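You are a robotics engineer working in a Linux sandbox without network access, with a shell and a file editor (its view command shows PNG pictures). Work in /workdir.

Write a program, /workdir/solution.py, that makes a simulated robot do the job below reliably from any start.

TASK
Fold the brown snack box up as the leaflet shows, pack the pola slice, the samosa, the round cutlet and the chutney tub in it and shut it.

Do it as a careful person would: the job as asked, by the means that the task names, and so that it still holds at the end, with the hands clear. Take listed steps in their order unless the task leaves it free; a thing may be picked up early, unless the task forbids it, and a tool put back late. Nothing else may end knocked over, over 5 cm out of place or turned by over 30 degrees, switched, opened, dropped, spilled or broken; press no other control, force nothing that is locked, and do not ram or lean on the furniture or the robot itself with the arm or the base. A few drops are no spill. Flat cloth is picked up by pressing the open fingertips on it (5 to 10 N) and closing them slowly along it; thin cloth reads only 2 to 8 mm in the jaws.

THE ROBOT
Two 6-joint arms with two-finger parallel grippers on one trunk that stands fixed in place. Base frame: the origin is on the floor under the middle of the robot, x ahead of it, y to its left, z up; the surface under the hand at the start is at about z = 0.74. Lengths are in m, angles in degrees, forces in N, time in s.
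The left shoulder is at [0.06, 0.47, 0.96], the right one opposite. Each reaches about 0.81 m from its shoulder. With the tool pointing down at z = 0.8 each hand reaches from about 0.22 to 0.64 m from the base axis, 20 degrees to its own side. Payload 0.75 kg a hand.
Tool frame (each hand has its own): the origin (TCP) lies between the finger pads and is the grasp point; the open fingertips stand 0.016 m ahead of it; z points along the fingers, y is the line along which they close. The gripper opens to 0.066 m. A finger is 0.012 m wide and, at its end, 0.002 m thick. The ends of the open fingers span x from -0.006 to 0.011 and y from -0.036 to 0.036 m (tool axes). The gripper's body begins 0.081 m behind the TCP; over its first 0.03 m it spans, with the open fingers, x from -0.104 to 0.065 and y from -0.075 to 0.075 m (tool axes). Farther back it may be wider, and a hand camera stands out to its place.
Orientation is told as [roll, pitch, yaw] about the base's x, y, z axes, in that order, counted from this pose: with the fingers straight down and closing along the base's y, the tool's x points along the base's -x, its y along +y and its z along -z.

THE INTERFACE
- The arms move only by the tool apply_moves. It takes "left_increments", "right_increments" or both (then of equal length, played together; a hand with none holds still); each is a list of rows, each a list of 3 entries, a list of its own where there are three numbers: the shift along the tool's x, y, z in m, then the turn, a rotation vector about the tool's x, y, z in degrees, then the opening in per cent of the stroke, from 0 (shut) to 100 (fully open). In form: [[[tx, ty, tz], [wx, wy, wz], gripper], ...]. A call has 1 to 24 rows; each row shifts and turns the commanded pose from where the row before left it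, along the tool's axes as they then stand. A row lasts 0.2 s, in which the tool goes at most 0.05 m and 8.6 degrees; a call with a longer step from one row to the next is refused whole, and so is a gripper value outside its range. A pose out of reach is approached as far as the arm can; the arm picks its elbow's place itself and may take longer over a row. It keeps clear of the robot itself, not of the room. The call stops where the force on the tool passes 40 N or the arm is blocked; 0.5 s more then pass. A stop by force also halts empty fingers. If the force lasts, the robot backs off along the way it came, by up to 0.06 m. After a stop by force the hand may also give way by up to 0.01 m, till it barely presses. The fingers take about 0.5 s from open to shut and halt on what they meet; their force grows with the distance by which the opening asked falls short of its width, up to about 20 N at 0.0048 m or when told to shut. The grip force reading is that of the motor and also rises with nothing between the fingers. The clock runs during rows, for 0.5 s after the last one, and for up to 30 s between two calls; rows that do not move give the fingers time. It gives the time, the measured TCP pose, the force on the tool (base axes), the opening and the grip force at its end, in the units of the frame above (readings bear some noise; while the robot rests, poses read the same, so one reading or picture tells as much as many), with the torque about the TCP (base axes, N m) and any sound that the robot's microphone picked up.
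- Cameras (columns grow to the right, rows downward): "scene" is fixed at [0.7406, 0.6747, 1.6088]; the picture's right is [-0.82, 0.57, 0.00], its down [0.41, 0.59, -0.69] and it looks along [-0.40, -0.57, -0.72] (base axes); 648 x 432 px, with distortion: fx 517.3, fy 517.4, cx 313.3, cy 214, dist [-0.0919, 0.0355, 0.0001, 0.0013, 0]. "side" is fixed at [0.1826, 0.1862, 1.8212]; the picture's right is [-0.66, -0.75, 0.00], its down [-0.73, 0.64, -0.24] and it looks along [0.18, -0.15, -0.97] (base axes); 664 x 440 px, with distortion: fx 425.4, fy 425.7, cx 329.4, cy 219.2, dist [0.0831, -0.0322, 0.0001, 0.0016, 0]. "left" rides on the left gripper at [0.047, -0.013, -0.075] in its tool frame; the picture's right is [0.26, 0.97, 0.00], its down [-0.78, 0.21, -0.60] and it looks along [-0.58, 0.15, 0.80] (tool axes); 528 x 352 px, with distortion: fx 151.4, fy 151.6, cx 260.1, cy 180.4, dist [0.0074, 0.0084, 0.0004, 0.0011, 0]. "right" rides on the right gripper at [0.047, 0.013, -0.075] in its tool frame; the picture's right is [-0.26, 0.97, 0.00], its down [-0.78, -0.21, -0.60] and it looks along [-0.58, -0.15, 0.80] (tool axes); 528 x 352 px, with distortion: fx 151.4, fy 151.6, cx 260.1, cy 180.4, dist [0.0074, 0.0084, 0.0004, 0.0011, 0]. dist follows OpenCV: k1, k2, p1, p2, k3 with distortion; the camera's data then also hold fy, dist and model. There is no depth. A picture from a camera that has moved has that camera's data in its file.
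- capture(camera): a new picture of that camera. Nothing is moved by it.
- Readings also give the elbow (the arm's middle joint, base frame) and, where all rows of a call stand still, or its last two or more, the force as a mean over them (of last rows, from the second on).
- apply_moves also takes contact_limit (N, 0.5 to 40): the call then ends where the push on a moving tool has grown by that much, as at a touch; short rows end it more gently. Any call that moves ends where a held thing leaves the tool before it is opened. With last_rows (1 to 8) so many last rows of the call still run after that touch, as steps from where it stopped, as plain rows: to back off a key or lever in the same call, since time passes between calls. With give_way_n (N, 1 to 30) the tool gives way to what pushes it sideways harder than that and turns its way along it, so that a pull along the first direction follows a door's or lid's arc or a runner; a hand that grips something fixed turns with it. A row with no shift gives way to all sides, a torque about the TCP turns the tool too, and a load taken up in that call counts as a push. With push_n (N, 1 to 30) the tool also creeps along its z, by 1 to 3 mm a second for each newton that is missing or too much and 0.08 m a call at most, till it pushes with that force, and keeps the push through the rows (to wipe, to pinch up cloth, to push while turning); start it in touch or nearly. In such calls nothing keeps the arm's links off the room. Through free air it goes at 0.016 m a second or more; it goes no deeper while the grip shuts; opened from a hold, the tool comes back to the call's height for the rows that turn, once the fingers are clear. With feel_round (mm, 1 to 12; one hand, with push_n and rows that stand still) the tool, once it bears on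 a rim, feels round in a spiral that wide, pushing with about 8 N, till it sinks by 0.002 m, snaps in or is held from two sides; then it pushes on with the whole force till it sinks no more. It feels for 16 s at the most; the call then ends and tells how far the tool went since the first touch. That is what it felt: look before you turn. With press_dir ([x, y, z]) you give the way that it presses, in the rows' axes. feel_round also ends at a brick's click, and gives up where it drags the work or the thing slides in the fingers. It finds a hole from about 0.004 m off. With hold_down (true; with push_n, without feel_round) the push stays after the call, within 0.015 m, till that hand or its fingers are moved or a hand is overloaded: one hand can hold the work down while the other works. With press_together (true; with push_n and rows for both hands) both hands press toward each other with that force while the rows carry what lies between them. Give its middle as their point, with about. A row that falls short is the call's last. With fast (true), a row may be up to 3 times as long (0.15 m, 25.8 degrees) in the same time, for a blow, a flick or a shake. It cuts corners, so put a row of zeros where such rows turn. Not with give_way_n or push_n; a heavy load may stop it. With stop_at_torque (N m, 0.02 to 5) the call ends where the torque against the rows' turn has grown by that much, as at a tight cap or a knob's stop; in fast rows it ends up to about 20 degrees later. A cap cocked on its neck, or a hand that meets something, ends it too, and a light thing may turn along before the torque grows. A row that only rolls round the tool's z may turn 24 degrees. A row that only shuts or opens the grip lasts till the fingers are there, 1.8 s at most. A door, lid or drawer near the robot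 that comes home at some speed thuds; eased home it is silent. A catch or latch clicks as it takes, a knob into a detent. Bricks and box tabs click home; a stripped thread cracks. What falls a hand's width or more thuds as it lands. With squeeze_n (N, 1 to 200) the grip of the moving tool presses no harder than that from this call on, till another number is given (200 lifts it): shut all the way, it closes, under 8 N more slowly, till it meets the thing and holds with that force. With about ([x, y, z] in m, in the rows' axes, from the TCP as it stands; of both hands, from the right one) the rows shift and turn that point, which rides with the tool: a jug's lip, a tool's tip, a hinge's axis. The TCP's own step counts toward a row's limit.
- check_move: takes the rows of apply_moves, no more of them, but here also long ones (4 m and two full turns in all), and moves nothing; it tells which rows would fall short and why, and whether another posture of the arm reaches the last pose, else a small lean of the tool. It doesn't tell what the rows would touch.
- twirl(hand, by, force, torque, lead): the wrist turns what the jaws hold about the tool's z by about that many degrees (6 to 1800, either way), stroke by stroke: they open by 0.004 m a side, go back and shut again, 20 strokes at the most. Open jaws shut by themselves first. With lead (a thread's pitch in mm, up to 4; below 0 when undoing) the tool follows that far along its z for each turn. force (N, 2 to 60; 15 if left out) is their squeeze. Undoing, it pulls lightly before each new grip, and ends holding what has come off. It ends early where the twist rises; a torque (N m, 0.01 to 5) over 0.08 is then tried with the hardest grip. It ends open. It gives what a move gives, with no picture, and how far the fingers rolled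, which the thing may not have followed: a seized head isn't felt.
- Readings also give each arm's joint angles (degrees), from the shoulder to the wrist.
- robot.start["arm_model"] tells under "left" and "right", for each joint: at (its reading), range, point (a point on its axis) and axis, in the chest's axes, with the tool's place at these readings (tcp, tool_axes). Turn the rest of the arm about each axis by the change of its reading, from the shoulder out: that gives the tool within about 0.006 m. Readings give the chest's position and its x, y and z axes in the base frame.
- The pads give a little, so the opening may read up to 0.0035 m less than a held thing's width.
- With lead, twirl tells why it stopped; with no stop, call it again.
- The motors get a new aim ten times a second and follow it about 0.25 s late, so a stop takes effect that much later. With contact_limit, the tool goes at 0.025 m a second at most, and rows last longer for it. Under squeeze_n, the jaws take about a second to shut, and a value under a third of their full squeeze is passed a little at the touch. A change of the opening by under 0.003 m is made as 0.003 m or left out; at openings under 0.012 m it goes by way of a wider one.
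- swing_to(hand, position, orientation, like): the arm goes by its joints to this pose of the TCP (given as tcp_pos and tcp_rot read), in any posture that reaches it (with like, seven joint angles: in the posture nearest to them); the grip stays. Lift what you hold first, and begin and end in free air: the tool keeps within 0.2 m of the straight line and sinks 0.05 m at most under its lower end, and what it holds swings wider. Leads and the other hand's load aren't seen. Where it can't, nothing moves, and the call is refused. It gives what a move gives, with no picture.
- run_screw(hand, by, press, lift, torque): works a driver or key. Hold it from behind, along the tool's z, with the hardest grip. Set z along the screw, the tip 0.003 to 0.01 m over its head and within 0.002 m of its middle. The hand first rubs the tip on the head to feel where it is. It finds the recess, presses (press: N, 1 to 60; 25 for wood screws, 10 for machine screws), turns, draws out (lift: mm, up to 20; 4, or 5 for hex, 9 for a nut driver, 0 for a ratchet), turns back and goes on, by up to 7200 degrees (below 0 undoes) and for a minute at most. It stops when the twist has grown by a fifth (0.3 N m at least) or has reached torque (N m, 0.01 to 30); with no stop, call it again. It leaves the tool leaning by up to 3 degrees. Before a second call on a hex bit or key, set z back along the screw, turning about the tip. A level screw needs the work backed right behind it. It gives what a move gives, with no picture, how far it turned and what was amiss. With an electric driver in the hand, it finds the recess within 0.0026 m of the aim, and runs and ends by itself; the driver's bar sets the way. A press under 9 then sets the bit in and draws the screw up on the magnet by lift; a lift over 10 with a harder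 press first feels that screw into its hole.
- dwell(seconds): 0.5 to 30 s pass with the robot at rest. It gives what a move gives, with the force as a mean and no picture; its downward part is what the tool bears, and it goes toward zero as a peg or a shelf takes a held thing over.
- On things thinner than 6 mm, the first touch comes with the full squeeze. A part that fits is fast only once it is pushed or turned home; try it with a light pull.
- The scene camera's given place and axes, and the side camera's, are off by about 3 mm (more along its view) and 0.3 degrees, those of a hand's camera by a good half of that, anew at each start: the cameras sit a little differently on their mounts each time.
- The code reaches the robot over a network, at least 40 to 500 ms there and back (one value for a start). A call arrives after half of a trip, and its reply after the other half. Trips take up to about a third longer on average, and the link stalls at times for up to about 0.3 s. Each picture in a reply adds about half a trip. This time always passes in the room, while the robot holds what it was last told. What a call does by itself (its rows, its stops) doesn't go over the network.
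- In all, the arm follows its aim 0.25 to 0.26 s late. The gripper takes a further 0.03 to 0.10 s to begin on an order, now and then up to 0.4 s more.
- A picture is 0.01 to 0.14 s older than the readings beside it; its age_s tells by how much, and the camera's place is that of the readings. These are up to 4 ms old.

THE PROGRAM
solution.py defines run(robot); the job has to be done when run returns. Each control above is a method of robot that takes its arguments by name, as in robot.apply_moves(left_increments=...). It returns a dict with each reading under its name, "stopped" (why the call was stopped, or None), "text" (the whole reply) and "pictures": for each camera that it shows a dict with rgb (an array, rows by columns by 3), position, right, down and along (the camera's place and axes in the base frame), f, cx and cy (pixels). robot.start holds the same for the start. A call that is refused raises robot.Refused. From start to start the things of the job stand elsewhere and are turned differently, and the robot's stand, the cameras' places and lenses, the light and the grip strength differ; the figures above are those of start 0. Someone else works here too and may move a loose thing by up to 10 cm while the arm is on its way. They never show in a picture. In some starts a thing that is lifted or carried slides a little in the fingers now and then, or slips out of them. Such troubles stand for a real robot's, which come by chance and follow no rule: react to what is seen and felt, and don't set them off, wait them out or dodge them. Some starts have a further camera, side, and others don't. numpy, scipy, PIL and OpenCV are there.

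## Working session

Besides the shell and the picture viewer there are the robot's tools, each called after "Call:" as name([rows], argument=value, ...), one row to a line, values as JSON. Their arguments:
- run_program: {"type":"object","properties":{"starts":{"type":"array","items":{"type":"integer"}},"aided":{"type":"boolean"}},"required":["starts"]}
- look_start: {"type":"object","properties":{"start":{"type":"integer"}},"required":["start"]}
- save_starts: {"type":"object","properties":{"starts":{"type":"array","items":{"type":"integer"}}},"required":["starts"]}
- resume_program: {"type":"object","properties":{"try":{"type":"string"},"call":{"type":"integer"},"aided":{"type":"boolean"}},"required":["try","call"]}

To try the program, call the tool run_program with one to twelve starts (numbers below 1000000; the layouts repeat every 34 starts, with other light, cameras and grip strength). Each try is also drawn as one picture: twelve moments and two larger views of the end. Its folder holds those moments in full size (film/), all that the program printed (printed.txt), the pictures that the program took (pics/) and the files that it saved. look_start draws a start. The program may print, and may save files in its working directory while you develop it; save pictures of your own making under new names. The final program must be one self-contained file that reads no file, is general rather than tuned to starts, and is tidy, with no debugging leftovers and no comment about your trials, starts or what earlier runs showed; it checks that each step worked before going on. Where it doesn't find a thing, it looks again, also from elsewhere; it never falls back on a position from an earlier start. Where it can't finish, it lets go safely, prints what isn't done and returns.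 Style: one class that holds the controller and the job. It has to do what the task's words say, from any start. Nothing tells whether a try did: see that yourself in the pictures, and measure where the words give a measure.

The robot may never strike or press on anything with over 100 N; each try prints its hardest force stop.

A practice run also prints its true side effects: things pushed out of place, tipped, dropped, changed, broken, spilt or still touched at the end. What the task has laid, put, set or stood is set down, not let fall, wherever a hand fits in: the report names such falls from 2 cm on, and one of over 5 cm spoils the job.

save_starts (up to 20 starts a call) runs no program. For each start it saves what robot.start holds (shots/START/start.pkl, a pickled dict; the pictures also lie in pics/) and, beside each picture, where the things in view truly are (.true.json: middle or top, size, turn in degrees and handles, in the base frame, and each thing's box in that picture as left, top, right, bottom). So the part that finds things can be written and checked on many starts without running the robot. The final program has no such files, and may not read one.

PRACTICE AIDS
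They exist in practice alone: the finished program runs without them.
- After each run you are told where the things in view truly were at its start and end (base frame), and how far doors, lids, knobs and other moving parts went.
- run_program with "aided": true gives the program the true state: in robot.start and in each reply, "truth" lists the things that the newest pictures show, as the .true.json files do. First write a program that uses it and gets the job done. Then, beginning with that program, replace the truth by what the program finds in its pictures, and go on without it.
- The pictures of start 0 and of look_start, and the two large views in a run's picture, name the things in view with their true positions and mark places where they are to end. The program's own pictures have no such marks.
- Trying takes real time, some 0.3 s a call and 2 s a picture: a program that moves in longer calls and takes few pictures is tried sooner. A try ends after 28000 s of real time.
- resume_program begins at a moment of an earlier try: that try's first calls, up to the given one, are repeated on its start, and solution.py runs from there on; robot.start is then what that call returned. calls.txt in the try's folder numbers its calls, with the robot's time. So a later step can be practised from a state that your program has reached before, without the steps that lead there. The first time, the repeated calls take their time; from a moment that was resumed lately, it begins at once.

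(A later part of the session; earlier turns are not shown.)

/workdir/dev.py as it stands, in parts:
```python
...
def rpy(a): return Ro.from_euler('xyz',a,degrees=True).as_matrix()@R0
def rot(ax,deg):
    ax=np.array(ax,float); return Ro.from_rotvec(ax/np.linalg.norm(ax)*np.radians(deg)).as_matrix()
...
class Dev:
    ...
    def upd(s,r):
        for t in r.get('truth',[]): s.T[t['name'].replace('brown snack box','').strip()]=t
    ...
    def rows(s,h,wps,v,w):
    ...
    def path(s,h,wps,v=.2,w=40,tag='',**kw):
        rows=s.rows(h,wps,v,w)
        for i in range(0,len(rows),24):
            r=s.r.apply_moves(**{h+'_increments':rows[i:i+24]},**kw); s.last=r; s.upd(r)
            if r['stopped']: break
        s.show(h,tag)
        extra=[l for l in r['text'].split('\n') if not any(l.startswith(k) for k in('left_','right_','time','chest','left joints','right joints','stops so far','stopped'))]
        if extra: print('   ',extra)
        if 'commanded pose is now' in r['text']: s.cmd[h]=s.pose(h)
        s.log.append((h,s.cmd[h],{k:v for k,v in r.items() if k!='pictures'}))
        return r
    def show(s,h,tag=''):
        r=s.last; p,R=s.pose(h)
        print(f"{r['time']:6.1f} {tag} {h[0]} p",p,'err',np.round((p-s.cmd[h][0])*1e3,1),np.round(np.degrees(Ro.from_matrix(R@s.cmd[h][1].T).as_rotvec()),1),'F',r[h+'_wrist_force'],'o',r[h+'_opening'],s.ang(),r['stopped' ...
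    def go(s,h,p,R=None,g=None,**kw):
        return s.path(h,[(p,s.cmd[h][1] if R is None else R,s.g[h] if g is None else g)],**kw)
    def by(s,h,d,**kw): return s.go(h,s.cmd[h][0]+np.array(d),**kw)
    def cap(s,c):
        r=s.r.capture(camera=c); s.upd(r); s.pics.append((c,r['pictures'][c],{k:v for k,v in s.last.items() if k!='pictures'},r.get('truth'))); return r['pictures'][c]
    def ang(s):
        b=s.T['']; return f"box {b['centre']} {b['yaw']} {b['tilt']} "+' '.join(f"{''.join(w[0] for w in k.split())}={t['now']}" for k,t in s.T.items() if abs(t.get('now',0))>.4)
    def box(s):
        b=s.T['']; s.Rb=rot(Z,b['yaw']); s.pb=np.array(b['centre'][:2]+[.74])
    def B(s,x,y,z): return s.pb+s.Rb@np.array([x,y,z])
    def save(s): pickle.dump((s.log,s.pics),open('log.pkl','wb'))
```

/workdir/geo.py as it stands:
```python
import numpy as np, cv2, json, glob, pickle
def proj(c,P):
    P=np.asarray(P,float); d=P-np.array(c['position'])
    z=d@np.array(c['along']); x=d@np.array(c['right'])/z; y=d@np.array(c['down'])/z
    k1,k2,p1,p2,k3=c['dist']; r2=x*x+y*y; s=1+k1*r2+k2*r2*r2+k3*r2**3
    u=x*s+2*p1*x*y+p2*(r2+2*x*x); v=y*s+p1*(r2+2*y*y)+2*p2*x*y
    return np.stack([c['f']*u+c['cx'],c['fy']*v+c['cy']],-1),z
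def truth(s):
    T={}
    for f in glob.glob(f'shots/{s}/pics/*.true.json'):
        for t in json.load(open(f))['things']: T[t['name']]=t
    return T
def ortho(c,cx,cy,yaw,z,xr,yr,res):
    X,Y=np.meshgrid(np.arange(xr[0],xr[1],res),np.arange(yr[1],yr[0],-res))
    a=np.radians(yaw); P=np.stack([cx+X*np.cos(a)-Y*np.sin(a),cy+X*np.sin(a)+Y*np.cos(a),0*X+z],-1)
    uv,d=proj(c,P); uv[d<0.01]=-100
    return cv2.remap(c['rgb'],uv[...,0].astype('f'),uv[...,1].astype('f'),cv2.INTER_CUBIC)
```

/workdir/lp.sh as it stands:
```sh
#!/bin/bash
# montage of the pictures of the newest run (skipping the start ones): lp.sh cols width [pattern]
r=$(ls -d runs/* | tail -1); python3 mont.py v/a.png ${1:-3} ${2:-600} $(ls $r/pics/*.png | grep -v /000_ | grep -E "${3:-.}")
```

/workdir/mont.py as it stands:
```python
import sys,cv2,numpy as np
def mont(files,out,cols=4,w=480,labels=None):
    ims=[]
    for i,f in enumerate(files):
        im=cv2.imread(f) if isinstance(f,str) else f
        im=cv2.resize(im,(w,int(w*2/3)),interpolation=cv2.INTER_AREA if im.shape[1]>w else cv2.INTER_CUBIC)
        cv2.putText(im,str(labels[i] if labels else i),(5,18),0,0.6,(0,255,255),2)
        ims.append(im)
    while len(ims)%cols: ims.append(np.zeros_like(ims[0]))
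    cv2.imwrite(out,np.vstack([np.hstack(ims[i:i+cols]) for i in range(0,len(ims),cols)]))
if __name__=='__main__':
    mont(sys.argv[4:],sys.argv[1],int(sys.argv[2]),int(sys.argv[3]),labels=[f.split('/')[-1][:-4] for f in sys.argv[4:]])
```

Call:
run_program(starts=[3], aided=true)

```text
start 3: the program ran to its end; ended at 32 s after 26 calls; force stops 0; side effects: none; picture: runs/006_start3/film.png
truly, at the start (base frame, m): brown snack box middle [0.351, 0.113, 0.741], turned 0.0 degrees; pola slice middle [0.344, -0.199, 0.761], turned 71.0 degrees; brown snack box inside top [0.351, 0.115, 0.743], turned 0.0 degrees; samosa middle [0.422, -0.225, 0.759], turned 71.0 degrees; round cutlet middle [0.502, -0.253, 0.759], turned -109.0 degrees; chutney tub middle [0.58, -0.28, 0.761], turned 71.0 degrees; brown snack box front wall middle [0.35, -0.012, 0.741], turned to -0.0 degrees (shut 90.0, open 0.0); brown snack box wall top middle [0.35, -0.04, 0.741], turned to -0.0 degrees (shut 90.0, open 0.0); brown snack box left side middle [0.23, 0.114, 0.741], turned to 0.0 degrees (shut 90.0, open 0.0); brown snack box right side middle [0.471, 0.113, 0.741], turned to 0.0 degrees (shut 90.0, open 0.0); brown snack box inner wall middle [0.35, -0.067, 0.741], turned to 0.0 degrees (shut 90.0, open 0.0); brown snack box left front ear middle [0.23, -0.013, 0.741], turned to -0.0 degrees (shut 90.0, open 0.0); brown snack box right front ear middle [0.471, -0.015, 0.741], turned to -0.0 degrees (shut 90.0, open 0.0); brown snack box back wall middle [0.351, 0.239, 0.741], turned to -0.0 degrees (shut 90.0, open 0.0); small white board middle [0.462, -0.239, 0.745], turned 71.0 degrees; brown snack box left back ear middle [0.231, 0.239,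 0.741], turned to 0.0 degrees (shut 90.0, open 0.0)
truly, at the end (base frame, m): brown snack box middle [0.348, 0.039, 0.741], turned -2.0 degrees; pola slice middle [0.339, -0.226, 0.761], turned 76.0 degrees; brown snack box inside top [0.348, 0.041, 0.743], turned -2.0 degrees; samosa middle [0.419, -0.245, 0.759], turned 76.0 degrees; round cutlet middle [0.501, -0.265, 0.759], turned -104.0 degrees; chutney tub middle [0.582, -0.285, 0.761], turned 76.0 degrees; brown snack box lid flap middle [0.359, 0.401, 0.742], turned to -0.1 degrees (shut 90.0, open 0.0); brown snack box lid middle [0.356, 0.285, 0.742], turned to 0.0 degrees (shut 90.0, open 0.0); brown snack box left lid wing middle [0.245, 0.292, 0.742], turned to 0.0 degrees (shut 90.0, open 0.0); brown snack box right lid wing middle [0.466, 0.285, 0.742], turned to 0.0 degrees (shut 90.0, open 0.0); small white board middle [0.46, -0.256, 0.745], turned 76.0 degrees; brown snack box inner wall middle [0.343, -0.141, 0.742], turned to -0.0 degrees (shut 90.0, open 0.0); brown snack box wall top middle [0.343, -0.114, 0.742], turned to -0.0 degrees (shut 90.0, open 0.0); brown snack box back wall middle [0.352, 0.165, 0.741], turned to -0.0 degrees (shut 90.0, open 0.0); brown snack box front wall middle [0.344, -0.087, 0.742], turned to 0.0 degrees (shut 90.0, open 0.0); brown snack box right front ear middle [0.465, -0.092, 0.742], turned to 0.0 degrees (shut 90.0, open 0.0)
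truly, parts that move: brown snack box front wall turns from 90 (shut) to 0 (open) degrees: -0 at the start, -0 to -0 on the way, 0 at the end; brown snack box wall top turns from 90 (shut) to 0 (open) degrees: -0 at the start, -0 to -0 on the way, -0 at the end; brown snack box left side turns from 90 (shut) to 0 (open) degrees: 0 at the start, 0 to 0 on the way, 0 at the end; brown snack box right side turns from 90 (shut) to 0 (open) degrees: 0 at the start, 0 to 0 on the way, 0 at the end; brown snack box inner wall turns from 90 (shut) to 0 (open) degrees: 0 at the start, 0 to 0 on the way, -0 at the end; brown snack box left front ear turns from 90 (shut) to 0 (open) degrees: -0 at the start, -0 to -0 on the way, -0 at the end; brown snack box right front ear turns from 90 (shut) to 0 (open) degrees: -0 at the start, -0 to -0 on the way, 0 at the end; brown snack box back wall turns from 90 (shut) to 0 (open) degrees: -0 at the start, -0 to -0 on the way, -0 at the end
```

```bash
cd /workdir; cat > o.sh <<'E'
#!/bin/bash
r=$(ls -d runs/* | tail -1); cat $r/out.txt | cut -c1-${1:-330}
E
chmod +x o.sh; ./o.sh
```

```text
   2.6  l p [0.3501 0.4687 0.9368] err [-0.9 -4.3 -3.2] [-0.9  0.3  0.2] F [2.9, -0.2, 0.2] o 0.066 box [0.351, 0.113, 0.741] 0.0 0  
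   4.4  l p [0.352  0.4812 0.8299] err [ 1.  -6.2 -0.5] [-0.7 -0.2 -0.3] F [-1.6, -1.2, -0.3] o 0.066 box [0.351, 0.113, 0.741] 0.0 0  
   5.5  l p [0.3548 0.4811 0.787 ] err [ 3.8 -6.3  1.6] [-1.  -0.5 -0.2] F [0.9, 0.3, 1.3] o 0.066 box [0.351, 0.113, 0.741] 0.0 0  
   7.3 down l p [0.3542 0.4813 0.7754] err [ 3.2 -6.1 20. ] [-1.3 -0.4 -0. ] F [1.5, -0.6, 1.9] o 0.0658 box [0.351, 0.113, 0.741] 0.0 0  stopped in row 5 (left hand): the force on the tool changed by as much as was asked; the commanded pose now lies on the row's line, as far along as the tool got
   8.6 in l p [0.3544 0.4812 0.7752] err [ 3.4  3.8 19.8] [-0.8 -0.5  0.6] F [-1.1, 7.1, 4.8] o 0.066 box [0.351, 0.113, 0.741] 0.0 0  
   9.8 in l p [0.3543 0.4647 0.7753] err [ 3.3 -2.7 19.9] [-1.  -0.3 -0.2] F [2.3, 1.7, -0.4] o 0.066 box [0.351, 0.108, 0.742] 0.0 0  
  11.1 in l p [0.354  0.4546 0.7755] err [ 3.  -2.8 20.1] [-1.1 -0.4 -0.1] F [1.1, 1.5, -1.4] o 0.066 box [0.351, 0.098, 0.741] 0.0 0  
  12.4 in l p [0.3539 0.444  0.7752] err [ 2.9 -3.4 19.8] [-1.  -0.4 -0.2] F [1.7, 0.5, -0.7] o 0.066 box [0.352, 0.087, 0.741] 0.0 0  
  13.7 in l p [0.3544 0.4329 0.7755] err [ 3.4 -4.5 20.1] [-1.  -0.4 -0.4] F [1.5, 1.0, -1.0] o 0.066 box [0.352, 0.076, 0.741] 0.0 0  
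  14.9 up l p [0.353  0.4325 0.8029] err [ 2.  -4.9 17.5] [-1.1  0.1 -0.1] F [1.2, 0.2, -2.9] o 0.066 box [0.352, 0.076, 0.741] 0.0 0  
  16.0 out l p [0.3518 0.4886 0.806 ] err [ 0.8 -8.8 20.6] [-1.2 -0.1  0.2] F [-4.1, -1.1, 1.6] o 0.066 box [0.352, 0.076, 0.741] 0.0 0  
  17.1 up l p [0.349  0.4903 0.8583] err [-2.  -7.1 12.9] [-1.6  0.6 -0.5] F [-0.7, -0.2, -2.2] o 0.066 box [0.352, 0.076, 0.741] 0.0 0  
  18.4  l p [0.3525 0.4573 0.8558] err [ 0.5 -4.7 20.2] [-0.5 -0.1 -0.2] F [-1.1, -1.4, 0.5] o 0.066 box [0.352, 0.076, 0.741] 0.0 0  
  19.5  l p [0.3527 0.4563 0.813 ] err [ 0.7 -5.7 22.4] [-1.  -0.1 -0.1] F [-1.3, -1.0, 1.6] o 0.066 box [0.352, 0.076, 0.741] 0.0 0  
  22.1 down l p [0.3514 0.4556 0.7844] err [-0.6 -6.4 23.8] [-1.3 -0.   0.1] F [-0.1, -0.4, 1.1] o 0.0658 box [0.352, 0.076, 0.741] 0.0 0  stopped in row 8 (left hand): the force on the tool changed by as much as was asked; the commanded pose now lies on the row's line, as far along as the tool got
  23.4 in l p [0.3516 0.4556 0.7843] err [-0.4  3.6 23.7] [-1.  -0.   0.6] F [-4.8, 8.5, 7.2] o 0.0656 box [0.352, 0.076, 0.741] 0.0 0  
  24.7 in l p [0.3541 0.4398 0.7845] err [ 2.1 -2.2 23.9] [-1.1 -0.   0.4] F [3.0, 2.5, -0.3] o 0.0659 box [0.352, 0.071, 0.741] 0.0 0  
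  26.0 in l p [0.3548 0.4295 0.7842] err [ 2.8 -2.5 23.6] [-1.2 -0.   0.6] F [1.8, 2.9, -0.3] o 0.0658 box [0.351, 0.06, 0.742] -1.0 0  
  27.2 in l p [0.3554 0.4197 0.7842] err [ 3.4 -2.3 23.6] [-1.2 -0.2  0.6] F [2.0, 2.0, 3.5] o 0.0655 box [0.35, 0.05, 0.741] -1.0 0  
  28.6 in l p [0.3562 0.4094 0.7842] err [ 4.2 -2.6 23.6] [-1.3 -0.3  0.6] F [1.8, 3.1, 5.1] o 0.0654 box [0.348, 0.039, 0.742] -2.0 0  
  29.7 up l p [0.3554 0.4094 0.8083] err [ 3.4 -2.6 17.7] [-0.9 -0.1  0.3] F [2.5, 0.4, -2.0] o 0.066 box [0.348, 0.039, 0.741] -2.0 0  
  30.8 out l p [0.352  0.4661 0.812 ] err [ 0.  -5.9 21.4] [-1.  -0.   0.4] F [-1.4, -0.5, 1.9] o 0.066 box [0.348, 0.039, 0.741] -2.0 0  
  31.9 up l p [0.3506 0.4663 0.8681] err [-1.4 -5.7 17.5] [-1.5  0.5 -0.2] F [-0.1, -0.1, -2.8] o 0.066 box [0.348, 0.039, 0.741] -2.0 0  
```

```bash
cd /workdir; python3 - <<'E'
s=open('dev.py').read()
s=s.replace("        s.log.append((h,","""        if 'now lies on the row' in r['text'] or 'push_n' in kw:
            u=s.cmd[h][1]@np.array(kw['press_dir']) if 'push_n' in kw else (s.cmd[h][0]-pp)/np.linalg.norm(s.cmd[h][0]-pp)
            s.cmd[h]=(s.cmd[h][0]+u*(u@(s.pose(h)[0]-s.cmd[h][0])),s.cmd[h][1])
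        s.log.append((h,""")
s=s.replace("        rows=s.rows(h,wps,v,w)\n","        pp=s.cmd[h][0]; rows=s.rows(h,wps,v,w)\n")
s=s.replace("r['stopped'] or '')","(r['stopped'] or '')[:60])")
open('dev.py','w').write(s)
E
cat > solution.py <<'E'
import sys; sys.path.insert(0,'/workdir')
from dev import *
def run(robot):
    d=Dev(robot); d.box()
    d.go('left',[0.35,0.35,1.0],g=100)
    d.cap('side')
    Rr=rot([1,0,0],35)@rpy([0,0,90])
    d.go('right',d.B(-0.02,-0.03,.1),Rr,g=100)
    d.go('right',d.B(-0.02,-0.03,.035),Rr)
    d.by('right',[0,0,-.03],tag='down',contact_limit=3,v=.02)
    d.by('right',[0,0,-.015],tag='press')
    d.box()
    def pose(r,th,tilt,gap,dy=0):
        R=d.Rb@rot(Y,tilt)@rpy([0,0,-90])
        a=np.radians(th)
        return (h+d.Rb@np.array([r*np.cos(a),0,r*np.sin(a)])-R@np.array([0,gap/2,.016]),R,gap/.066*100)
    h=d.B(.0965,0.02,0)
    p,R,g=pose(.058,0,15,.066)
    d.go('left',p+.08*Z,R);d.go('left',p+.015*Z,R)
    d.by('left',[0,0,-.03],tag='down',contact_limit=3,v=.02)
    d.cap('left')
    for i in range(5): d.by('left',[-.005,0,0],tag='in',push_n=1,press_dir=(R.T@-Z).tolist(),v=.02)
    d.cap('left')
    h=d.pose('left')[0]+R@np.array([0,.033,.016])-d.Rb@np.array([.0475,0,0])
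    print(h)
    for th in (5,10,15,20,30,40,50,60,70): d.path('left',[pose(.036 if th<45 else .03,th,15,.066)],tag=f'th{th}',v=.03)
    d.cap('left'); d.cap('right')
    d.path('left',[pose(.028,75,15,g) for g in(.055,.044,.033,.022,.011,0,0,0)],tag='shut',v=.05)
    d.cap('left')
    for th in (90,105,120):
        d.path('left',[pose(.028,th,90-th,0)],tag=f'th{th}',v=.03)
    d.cap('right')
    d.go('left',d.cmd['left'][0],g=30,tag='open')
    d.by('left',d.cmd['left'][1]@[0,0,-.05],tag='out')
    for i in range(3): d.upd(robot.dwell(seconds=10)); print(d.ang())
    d.cap('right');d.cap('left');d.cap('side')
    d.save()
E
```

```text
(no output)
```

Call:
run_program(starts=[3], aided=true)

```text
start 3: the program ran to its end; ended at 73 s after 41 calls; force stops 0; side effects: none; picture: runs/007_start3/film.png
truly, at the start (base frame, m): brown snack box middle [0.351, 0.113, 0.741], turned 0.0 degrees; pola slice middle [0.344, -0.199, 0.761], turned 71.0 degrees; brown snack box inside top [0.351, 0.115, 0.743], turned 0.0 degrees; samosa middle [0.422, -0.225, 0.759], turned 71.0 degrees; round cutlet middle [0.502, -0.253, 0.759], turned -109.0 degrees; chutney tub middle [0.58, -0.28, 0.761], turned 71.0 degrees; brown snack box front wall middle [0.35, -0.012, 0.741], turned to -0.0 degrees (shut 90.0, open 0.0); brown snack box wall top middle [0.35, -0.04, 0.741], turned to -0.0 degrees (shut 90.0, open 0.0); brown snack box left side middle [0.23, 0.114, 0.741], turned to 0.0 degrees (shut 90.0, open 0.0); brown snack box right side middle [0.471, 0.113, 0.741], turned to 0.0 degrees (shut 90.0, open 0.0); brown snack box inner wall middle [0.35, -0.067, 0.741], turned to 0.0 degrees (shut 90.0, open 0.0); brown snack box left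 front ear middle [0.23, -0.013, 0.741], turned to -0.0 degrees (shut 90.0, open 0.0); brown snack box right front ear middle [0.471, -0.015, 0.741], turned to -0.0 degrees (shut 90.0, open 0.0); brown snack box back wall middle [0.351, 0.239, 0.741], turned to -0.0 degrees (shut 90.0, open 0.0); small white board middle [0.462, -0.239, 0.745], turned 71.0 degrees; brown snack box left back ear middle [0.231, 0.239, 0.741], turned to 0.0 degrees (shut 90.0, open 0.0)
truly, at the end (base frame, m): brown snack box middle [0.336, 0.12, 0.742], turned -1.0 degrees; brown snack box inside top [0.336, 0.122, 0.743], turned -1.0 degrees; samosa middle [0.422, -0.225, 0.759], turned 71.0 degrees; round cutlet middle [0.502, -0.253, 0.759], turned -109.0 degrees; chutney tub middle [0.58, -0.28, 0.761], turned 71.0 degrees; brown snack box right side middle [0.456, 0.117, 0.742], turned to -0.0 degrees (shut 90.0, open 0.0); brown snack box front wall middle [0.333, -0.006, 0.742], turned to 0.0 degrees (shut 90.0, open 0.0); brown snack box left side middle [0.215, 0.123, 0.742], turned to 0.0 degrees (shut 90.0, open 0.0); brown snack box wall top middle [0.332, -0.033, 0.742], turned to -0.0 degrees (shut 90.0, open 0.0); brown snack box right back ear middle [0.459, 0.242, 0.742], turned to 0.0 degrees (shut 90.0, open 0.0); brown snack box back wall middle [0.338, 0.246, 0.742], turned to -0.0 degrees (shut 90.0, open 0.0); brown snack box left front ear middle [0.212, -0.005, 0.742], turned to 0.0 degrees (shut 90.0, open 0.0); brown snack box inner wall middle [0.332, -0.06, 0.742], turned to -0.0 degrees (shut 90.0, open 0.0); brown snack box right front ear middle [0.453, -0.01, 0.742], turned to 0.0 degrees (shut 90.0, open 0.0); brown snack box left back ear middle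 [0.218, 0.248, 0.742], turned to 0.0 degrees (shut 90.0, open 0.0); snack box leaflet middle [0.667, 0.153, 0.873], turned -89.0 degrees
truly, parts that move: brown snack box front wall turns from 90 (shut) to 0 (open) degrees: -0 at the start, -0 to -0 on the way, 0 at the end; brown snack box wall top turns from 90 (shut) to 0 (open) degrees: -0 at the start, -0 to -0 on the way, -0 at the end; brown snack box left side turns from 90 (shut) to 0 (open) degrees: 0 at the start, 0 to 0 on the way, 0 at the end; brown snack box right side turns from 90 (shut) to 0 (open) degrees: 0 at the start, 0 to 0 on the way, -0 at the end; brown snack box inner wall turns from 90 (shut) to 0 (open) degrees: 0 at the start, 0 to 0 on the way, -0 at the end; brown snack box left front ear turns from 90 (shut) to 0 (open) degrees: -0 at the start, -0 to -0 on the way, 0 at the end; brown snack box right front ear turns from 90 (shut) to 0 (open) degrees: -0 at the start, -0 to -0 on the way, 0 at the end; brown snack box back wall turns from 90 (shut) to 0 (open) degrees: -0 at the start, -0 to -0 on the way, -0 at the end
```

```bash
cd /workdir; ./o.sh; ./lp.sh 4 480
```

```text
   2.0  l p [0.3497 0.3459 0.9988] err [-0.3 -4.1 -1.2] [-0.7  0.   0.2] F [3.0, -1.6, 0.5] o 0.066 box [0.351, 0.113, 0.741] 0.0 0  
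   5.4  r p [0.3319 0.0781 0.8397] err [ 0.9 -4.9 -0.3] [-1.1 -0.1 -0.4] F [-2.8, -4.9, 0.4] o 0.066 box [0.351, 0.113, 0.741] 0.0 0  
   6.5  r p [0.3328 0.0823 0.7791] err [ 1.8 -0.7  4.1] [-0.4 -0.5  0.1] F [-0.7, -0.8, 2.6] o 0.066 box [0.351, 0.113, 0.741] 0.0 0  
   8.3 down r p [0.3322 0.0816 0.7616] err [ 1.2 -1.4 16.6] [-0.6 -0.1 -0.2] F [0.0, 0.4, 1.7] o 0.066 box [0.351, 0.115, 0.741] 0.0 0  stopped in row 6 (right hand): the force on the tool changed
   9.2 press r p [0.3333 0.0847 0.7617] err [ 2.3  1.7 15.1] [ 0.1 -0.2 -0.1] F [-4.3, -6.3, 9.4] o 0.066 box [0.352, 0.117, 0.741] 0.0 0  
  12.3  l p [0.4788 0.1343 0.8441] err [ 0.  -2.7  0.1] [-0.   0.2  0.7] F [-5.8, 4.3, -0.1] o 0.066 box [0.353, 0.118, 0.741] 0.0 0  
  13.4  l p [0.4814 0.1324 0.7832] err [ 2.6 -4.6  4.2] [-0.4 -0.3  0.6] F [0.5, -1.8, 1.1] o 0.066 box [0.353, 0.118, 0.741] 0.0 0  
  15.4 down l p [0.4808 0.1327 0.7663] err [ 2.  -4.3 17.3] [-0.2 -0.1  0.6] F [0.7, -1.1, 2.0] o 0.0658 box [0.353, 0.118, 0.741] 0.0 0  stopped in row 6 (left hand): the force on the tool changed 
  16.7 in l p [0.4797 0.1333 0.7663] err [ 5.9 -3.7  0. ] [-0.1 -0.   0.6] F [7.3, -5.5, 2.0] o 0.066 box [0.353, 0.118, 0.741] 0.0 0  
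  17.8 in l p [0.4764 0.1347 0.7662] err [ 7.6 -2.3 -0.1] [-0.4 -0.4  0.7] F [9.2, -5.6, 2.0] o 0.066 box [0.353, 0.118, 0.741] 0.0 0  
  18.9 in l p [0.4729 0.1356 0.7659] err [ 9.1 -1.4 -0.3] [-0.5 -0.5  0.8] F [8.5, -5.1, 2.1] o 0.066 box [0.353, 0.118, 0.741] 0.0 0  
  20.0 in l p [0.4698 0.1362 0.7663] err [11.  -0.8  0.4] [-0.5 -0.6  0.8] F [9.1, -4.2, 3.5] o 0.066 box [0.353, 0.118, 0.741] 0.0 0  
  21.1 in l p [0.4667 0.1376 0.766 ] err [12.9  0.6 -0.3] [-0.5 -0.7  0.8] F [8.8, -3.3, 3.1] o 0.066 box [0.35, 0.119, 0.741] 0.0 0  
[0.4469 0.1376 0.742 ]
  22.3 th5 l p [0.4645 0.1374 0.7661] err [ 9.4 -0.2 -3. ] [-0.3 -0.4  0.7] F [5.1, -1.1, 4.1] o 0.066 box [0.348, 0.119, 0.741] 0.0 0  
  23.3 th10 l p [0.4623 0.1375 0.7663] err [ 7.6 -0.1 -6. ] [-0.1 -0.   0.6] F [7.4, -4.1, 0.4] o 0.066 box [0.345, 0.119, 0.741] 0.0 0  
  24.2 th15 l p [0.4574 0.1347 0.7668] err [ 3.4 -2.9 -8.5] [0.1 0.4 0.1] F [6.7, -4.6, -0.8] o 0.066 box [0.34, 0.119, 0.742] -1.0 0  
  25.1 th20 l p [0.4557 0.1352 0.767 ] err [  2.7  -2.4 -11.3] [0.3 0.7 0.2] F [6.9, -5.8, -2.0] o 0.066 box [0.338, 0.119, 0.742] -1.0 0  
  26.3 th30 l p [0.4516 0.1356 0.772 ] err [  1.2  -2.  -12. ] [0.5 0.9 0.1] F [5.7, -3.9, -2.3] o 0.066 box [0.336, 0.12, 0.742] -1.0 0  
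  27.4 th40 l p [0.4482 0.1354 0.7777] err [  1.4  -2.2 -11.4] [0.5 1.  0. ] F [6.9, -4.0, -2.7] o 0.066 box [0.336, 0.12, 0.742] -1.0 0  
  28.4 th50 l p [0.4393 0.1345 0.7773] err [  0.8  -3.1 -11.7] [0.5 1.  0. ] F [6.4, -3.4, -1.5] o 0.066 box [0.336, 0.12, 0.742] -1.0 0  
  29.3 th60 l p [0.4352 0.1349 0.7805] err [  1.   -2.7 -11.5] [0.5 1.  0. ] F [4.6, -4.0, -2.6] o 0.066 box [0.336, 0.12, 0.742] -1.0 0  
  30.2 th70 l p [0.4302 0.1357 0.7831] err [  0.7  -1.9 -11.1] [0.5 0.9 0. ] F [5.7, -3.9, -1.6] o 0.066 box [0.336, 0.12, 0.742] -1.0 0  
  33.1 shut l p [0.4571 0.131  0.7835] err [-1.2 -6.6 -1. ] [-0.1  0.5 -0. ] F [-5.8, 3.8, 1.3] o 0.0 box [0.336, 0.12, 0.742] -1.0 0  
  34.5 th90 l p [0.4458 0.1325 0.7765] err [-1.1 -5.1 -9.5] [0.2 1.2 0.1] F [4.1, -5.1, -1.7] o 0.0 box [0.336, 0.12, 0.742] -1.0 0  
  35.5 th105 l p [0.4343 0.1334 0.7755] err [-1.2 -4.2 -9. ] [0.4 0.9 0.1] F [3.4, -3.1, -2.5] o 0.0 box [0.336, 0.12, 0.742] -1.0 0  
  36.6 th120 l p [0.4341 0.1354 0.7756] err [ 9.2 -2.2 -4.5] [ 0.4 10.9  0.4] F [3.7, -2.5, -1.9] o 0.0 box [0.336, 0.12, 0.742] -1.0 0  
    ['left hand out of reach, approached as far as the arm can: row 2 (row 2: the arm would meet the other arm; short by 0.006 m and 8.0 degrees)']
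  38.4 open l p [0.434  0.1352 0.7756] err [ 9.1 -2.4 -4.5] [ 0.3 10.9  0.4] F [1.2, -0.5, 0.0] o 0.02 box [0.336, 0.12, 0.742] -1.0 0  
  39.5 out l p [0.4156 0.1389 0.8146] err [15.7  1.3 -8.8] [ 0.9 11.6  0.7] F [5.0, -4.9, -9.0] o 0.02 box [0.336, 0.12, 0.742] -1.0 0  
box [0.336, 0.12, 0.742] -1.0 0 
box [0.336, 0.12, 0.742] -1.0 0 
box [0.336, 0.12, 0.742] -1.0 0 
```

View /workdir/v/a.png

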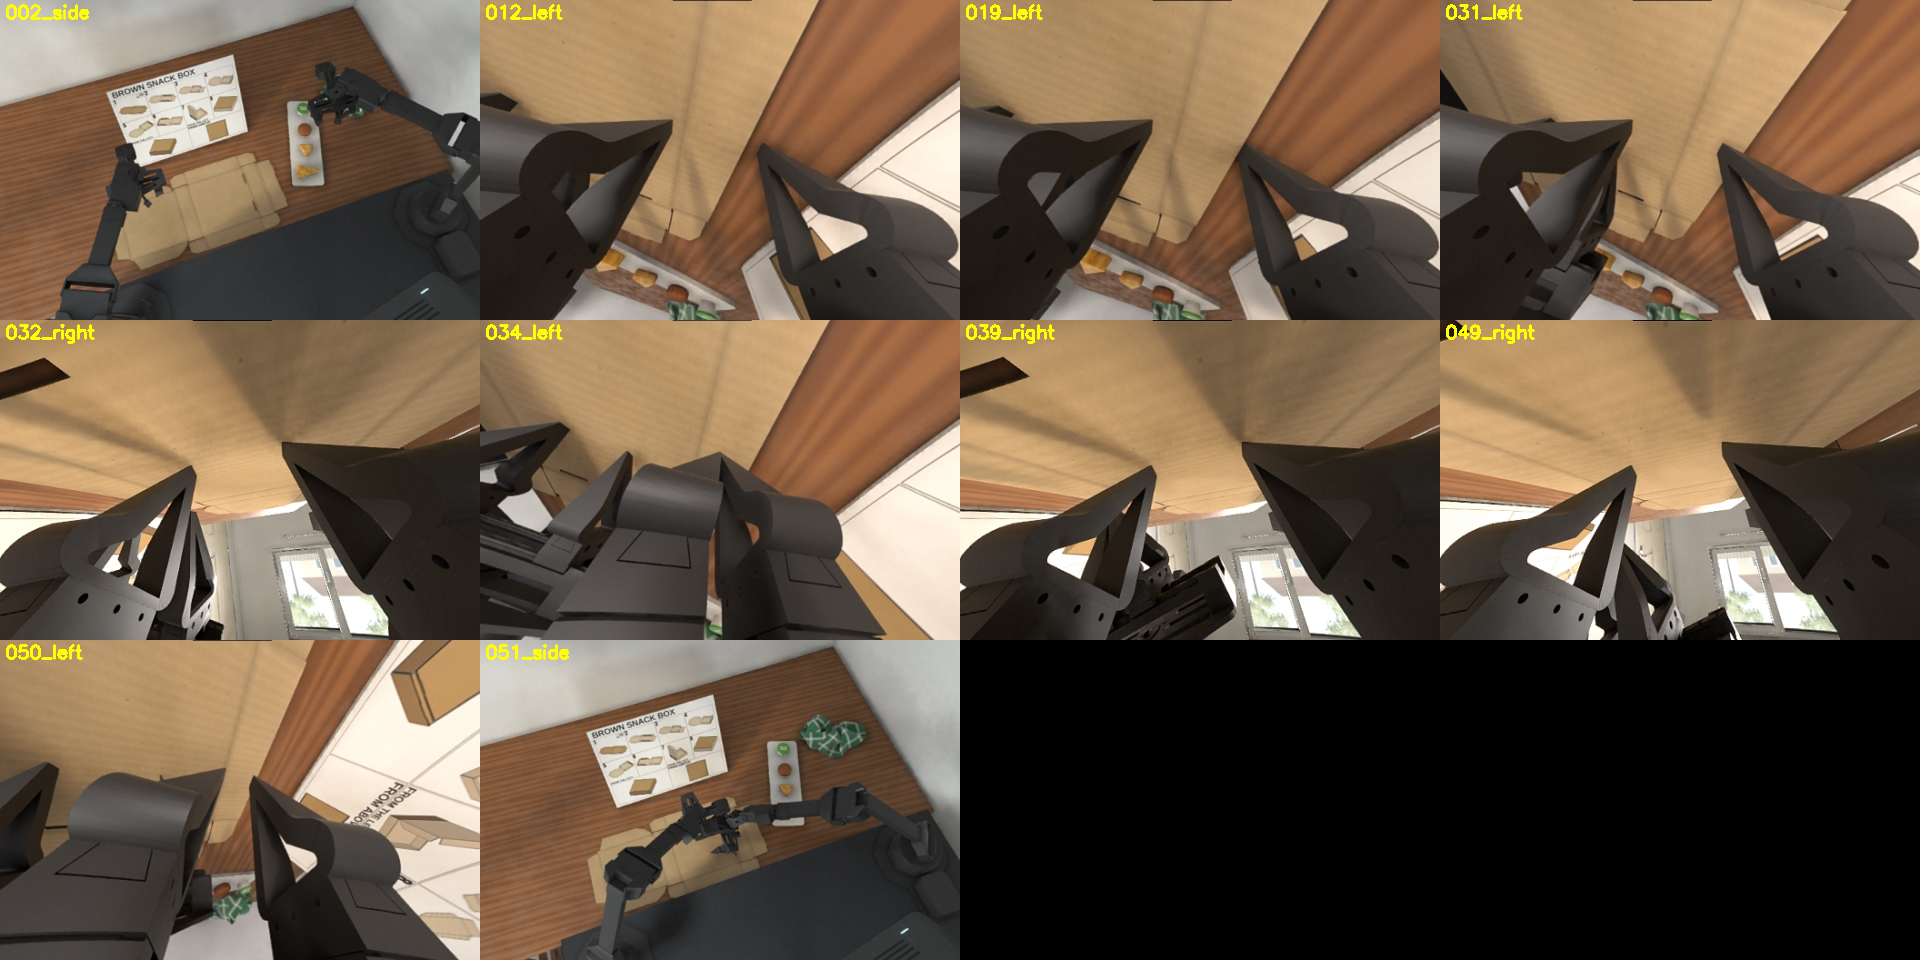

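```bash
cd /workdir; cat > t3.py <<'E'
from mont import *
fs=['runs/007_start3/pics/019_left.png','runs/005_start3/pics/015_left.png','runs/007_start3/pics/032_right.png','shots/11/pics/000_scene.png','shots/20/pics/000_scene.png','shots/0/pics/000_scene.png','shots/32/pics/000_side.png','shots/9/pics/000_left.png']
out=[]
for f in fs:
    im=cv2.imread(f); L=np.log(cv2.GaussianBlur(im.astype('f'),(0,0),.8)+10)
    g=2*L[...,1]-L[...,0]-L[...,2]
    out+=[im,cv2.applyColorMap(np.clip((g+.15)*500,0,255).astype('u1'),cv2.COLORMAP_TURBO)]
mont(out,'v/a.png',4,480)
E
python3 t3.py
```

```text
(no output)
```

View /workdir/v/a.png

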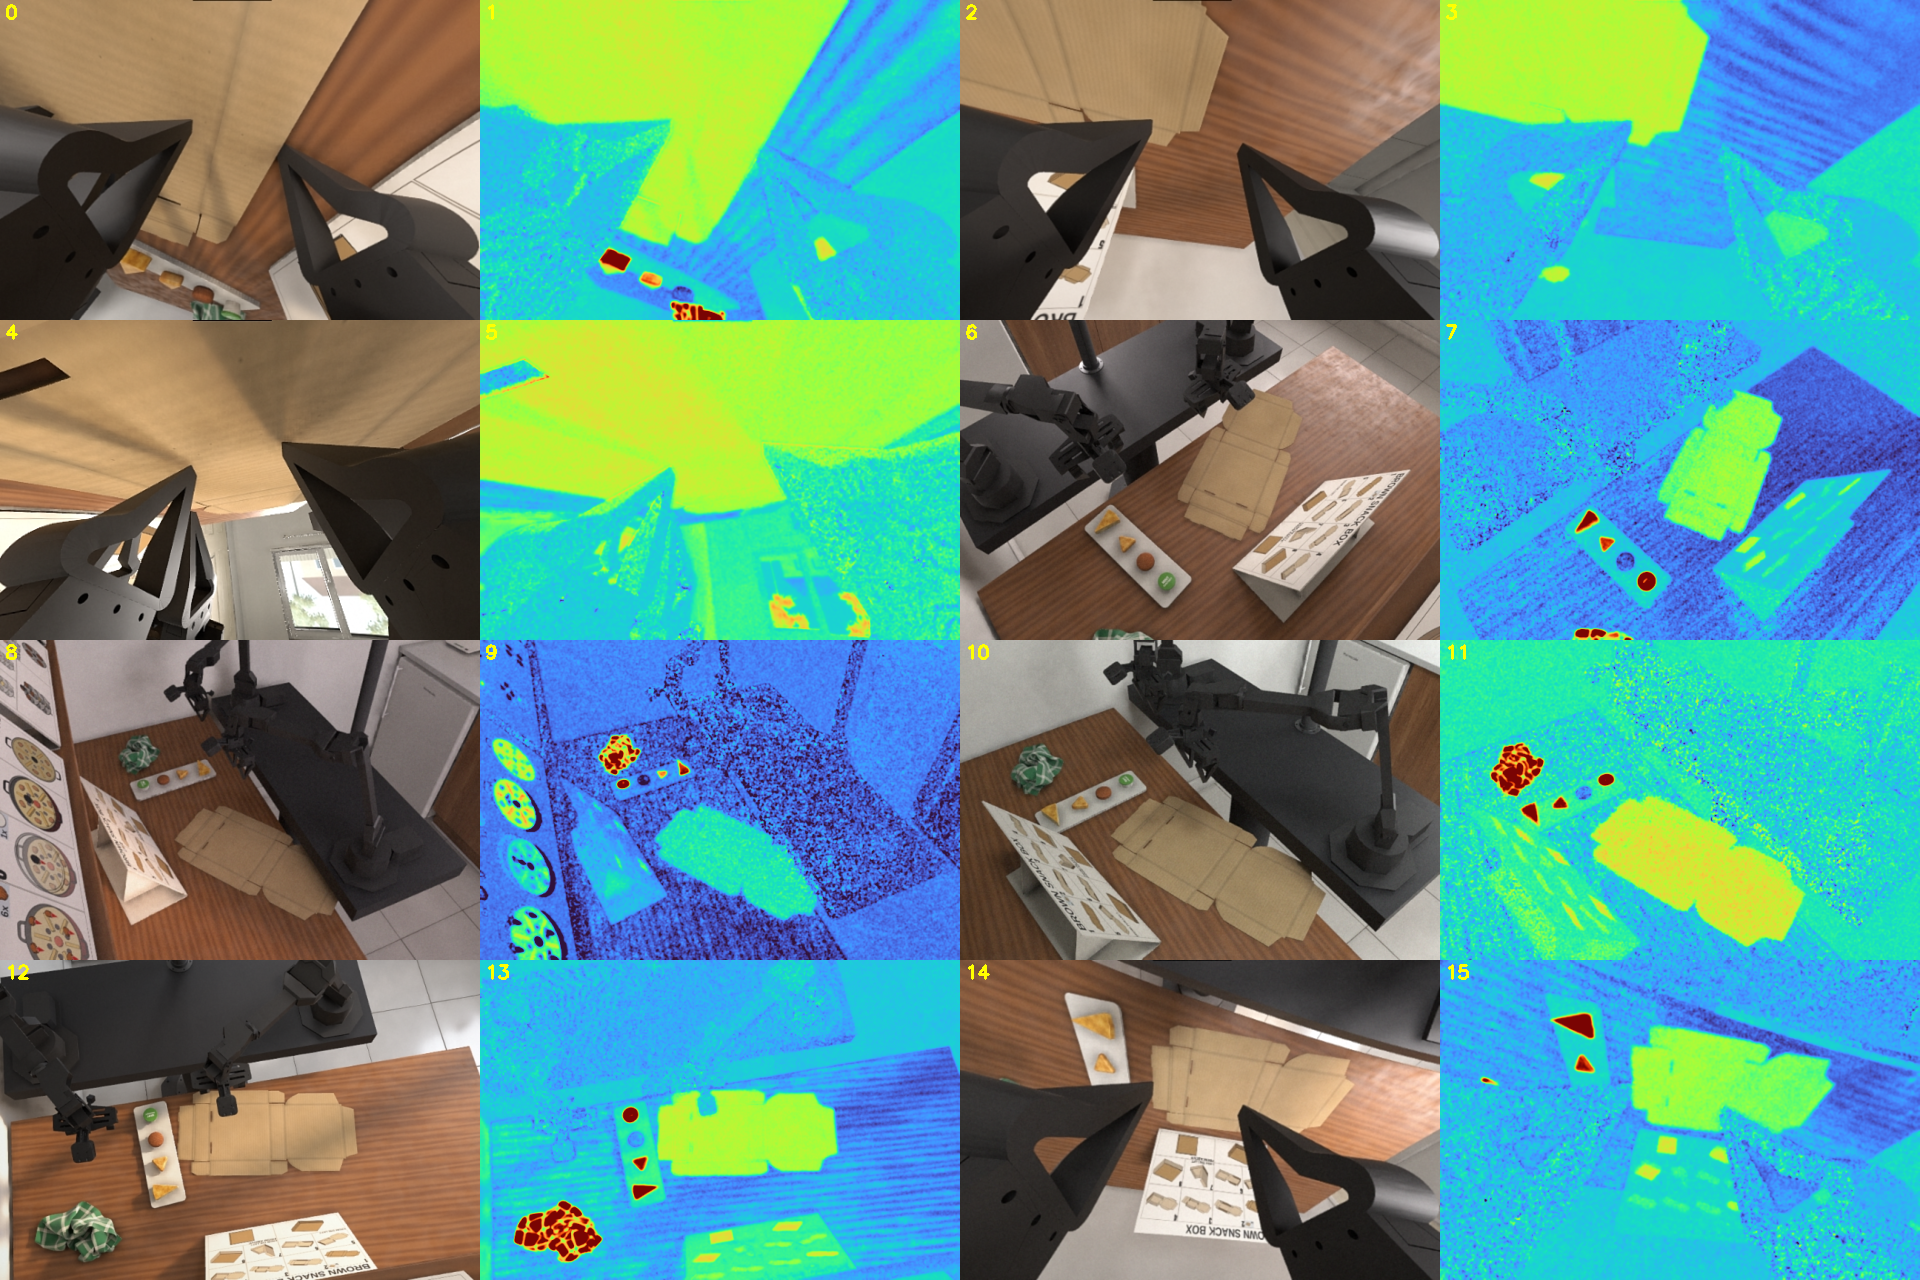

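```bash
cd /workdir; cat > t4.py <<'E'
from geo import *
from dev import *
log,pics=pickle.load(open('runs/005_start3/log.pkl','rb'))
def plane(c,p,R,ax,off,ur,vr,res=.0002):
    U,V=np.meshgrid(np.arange(*ur,res),np.arange(*vr,res))
    L=np.stack([U,0*U+off,V],-1) if ax=='y' else np.stack([0*U+off,U,V],-1)
    uv,_=proj(c,p+L@R.T); im=cv2.remap(c['rgb'],uv[...,0].astype('f'),uv[...,1].astype('f'),cv2.INTER_CUBIC)
    im=(255*(im/255.)**.6).astype('u1')[...,::-1].copy()
    for u in np.arange(np.ceil(ur[0]*100),ur[1]*100):
        x=int((u/100-ur[0])/res); cv2.line(im,(x,0),(x,2000),(0,200,0) if u else (0,0,255),1); cv2.putText(im,str(int(u*10)),(x+2,12),0,.4,(0,0,255))
    for v in np.arange(np.ceil(vr[0]*100),vr[1]*100):
        y=int((v/100-vr[0])/res); cv2.line(im,(0,y),(2000,y),(0,200,0) if v else (0,0,255),1); cv2.putText(im,str(int(v*10)),(2,y-2),0,.4,(0,0,255))
    return im
out=[]
n,c,r,_=pics[5]; print(n); p=np.array(r['left_tcp_pos']);R=rpy(r['left_tcp_rot'])
out.append(plane(c,p,R,'y',.033,(-.03,.05),(-.11,.03)))
out.append(plane(c,p,R,'y',-.033,(-.03,.05),(-.11,.03)))
n,c,r,_=pics[0]; p=np.array(r['left_tcp_pos']);R=rpy(r['left_tcp_rot'])
out.append(plane(c,p,R,'y',-.04,(-.03,.07),(-.11,.03)))
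n,c,r,_=pics[2]; p=np.array(r['left_tcp_pos']);R=rpy(r['left_tcp_rot'])
out.append(plane(c,p,R,'x',0,(-.06,.06),(-.11,.03)))
cv2.imwrite('v/a.png',np.hstack(out))
E
python3 t4.py
```

```text
left
```

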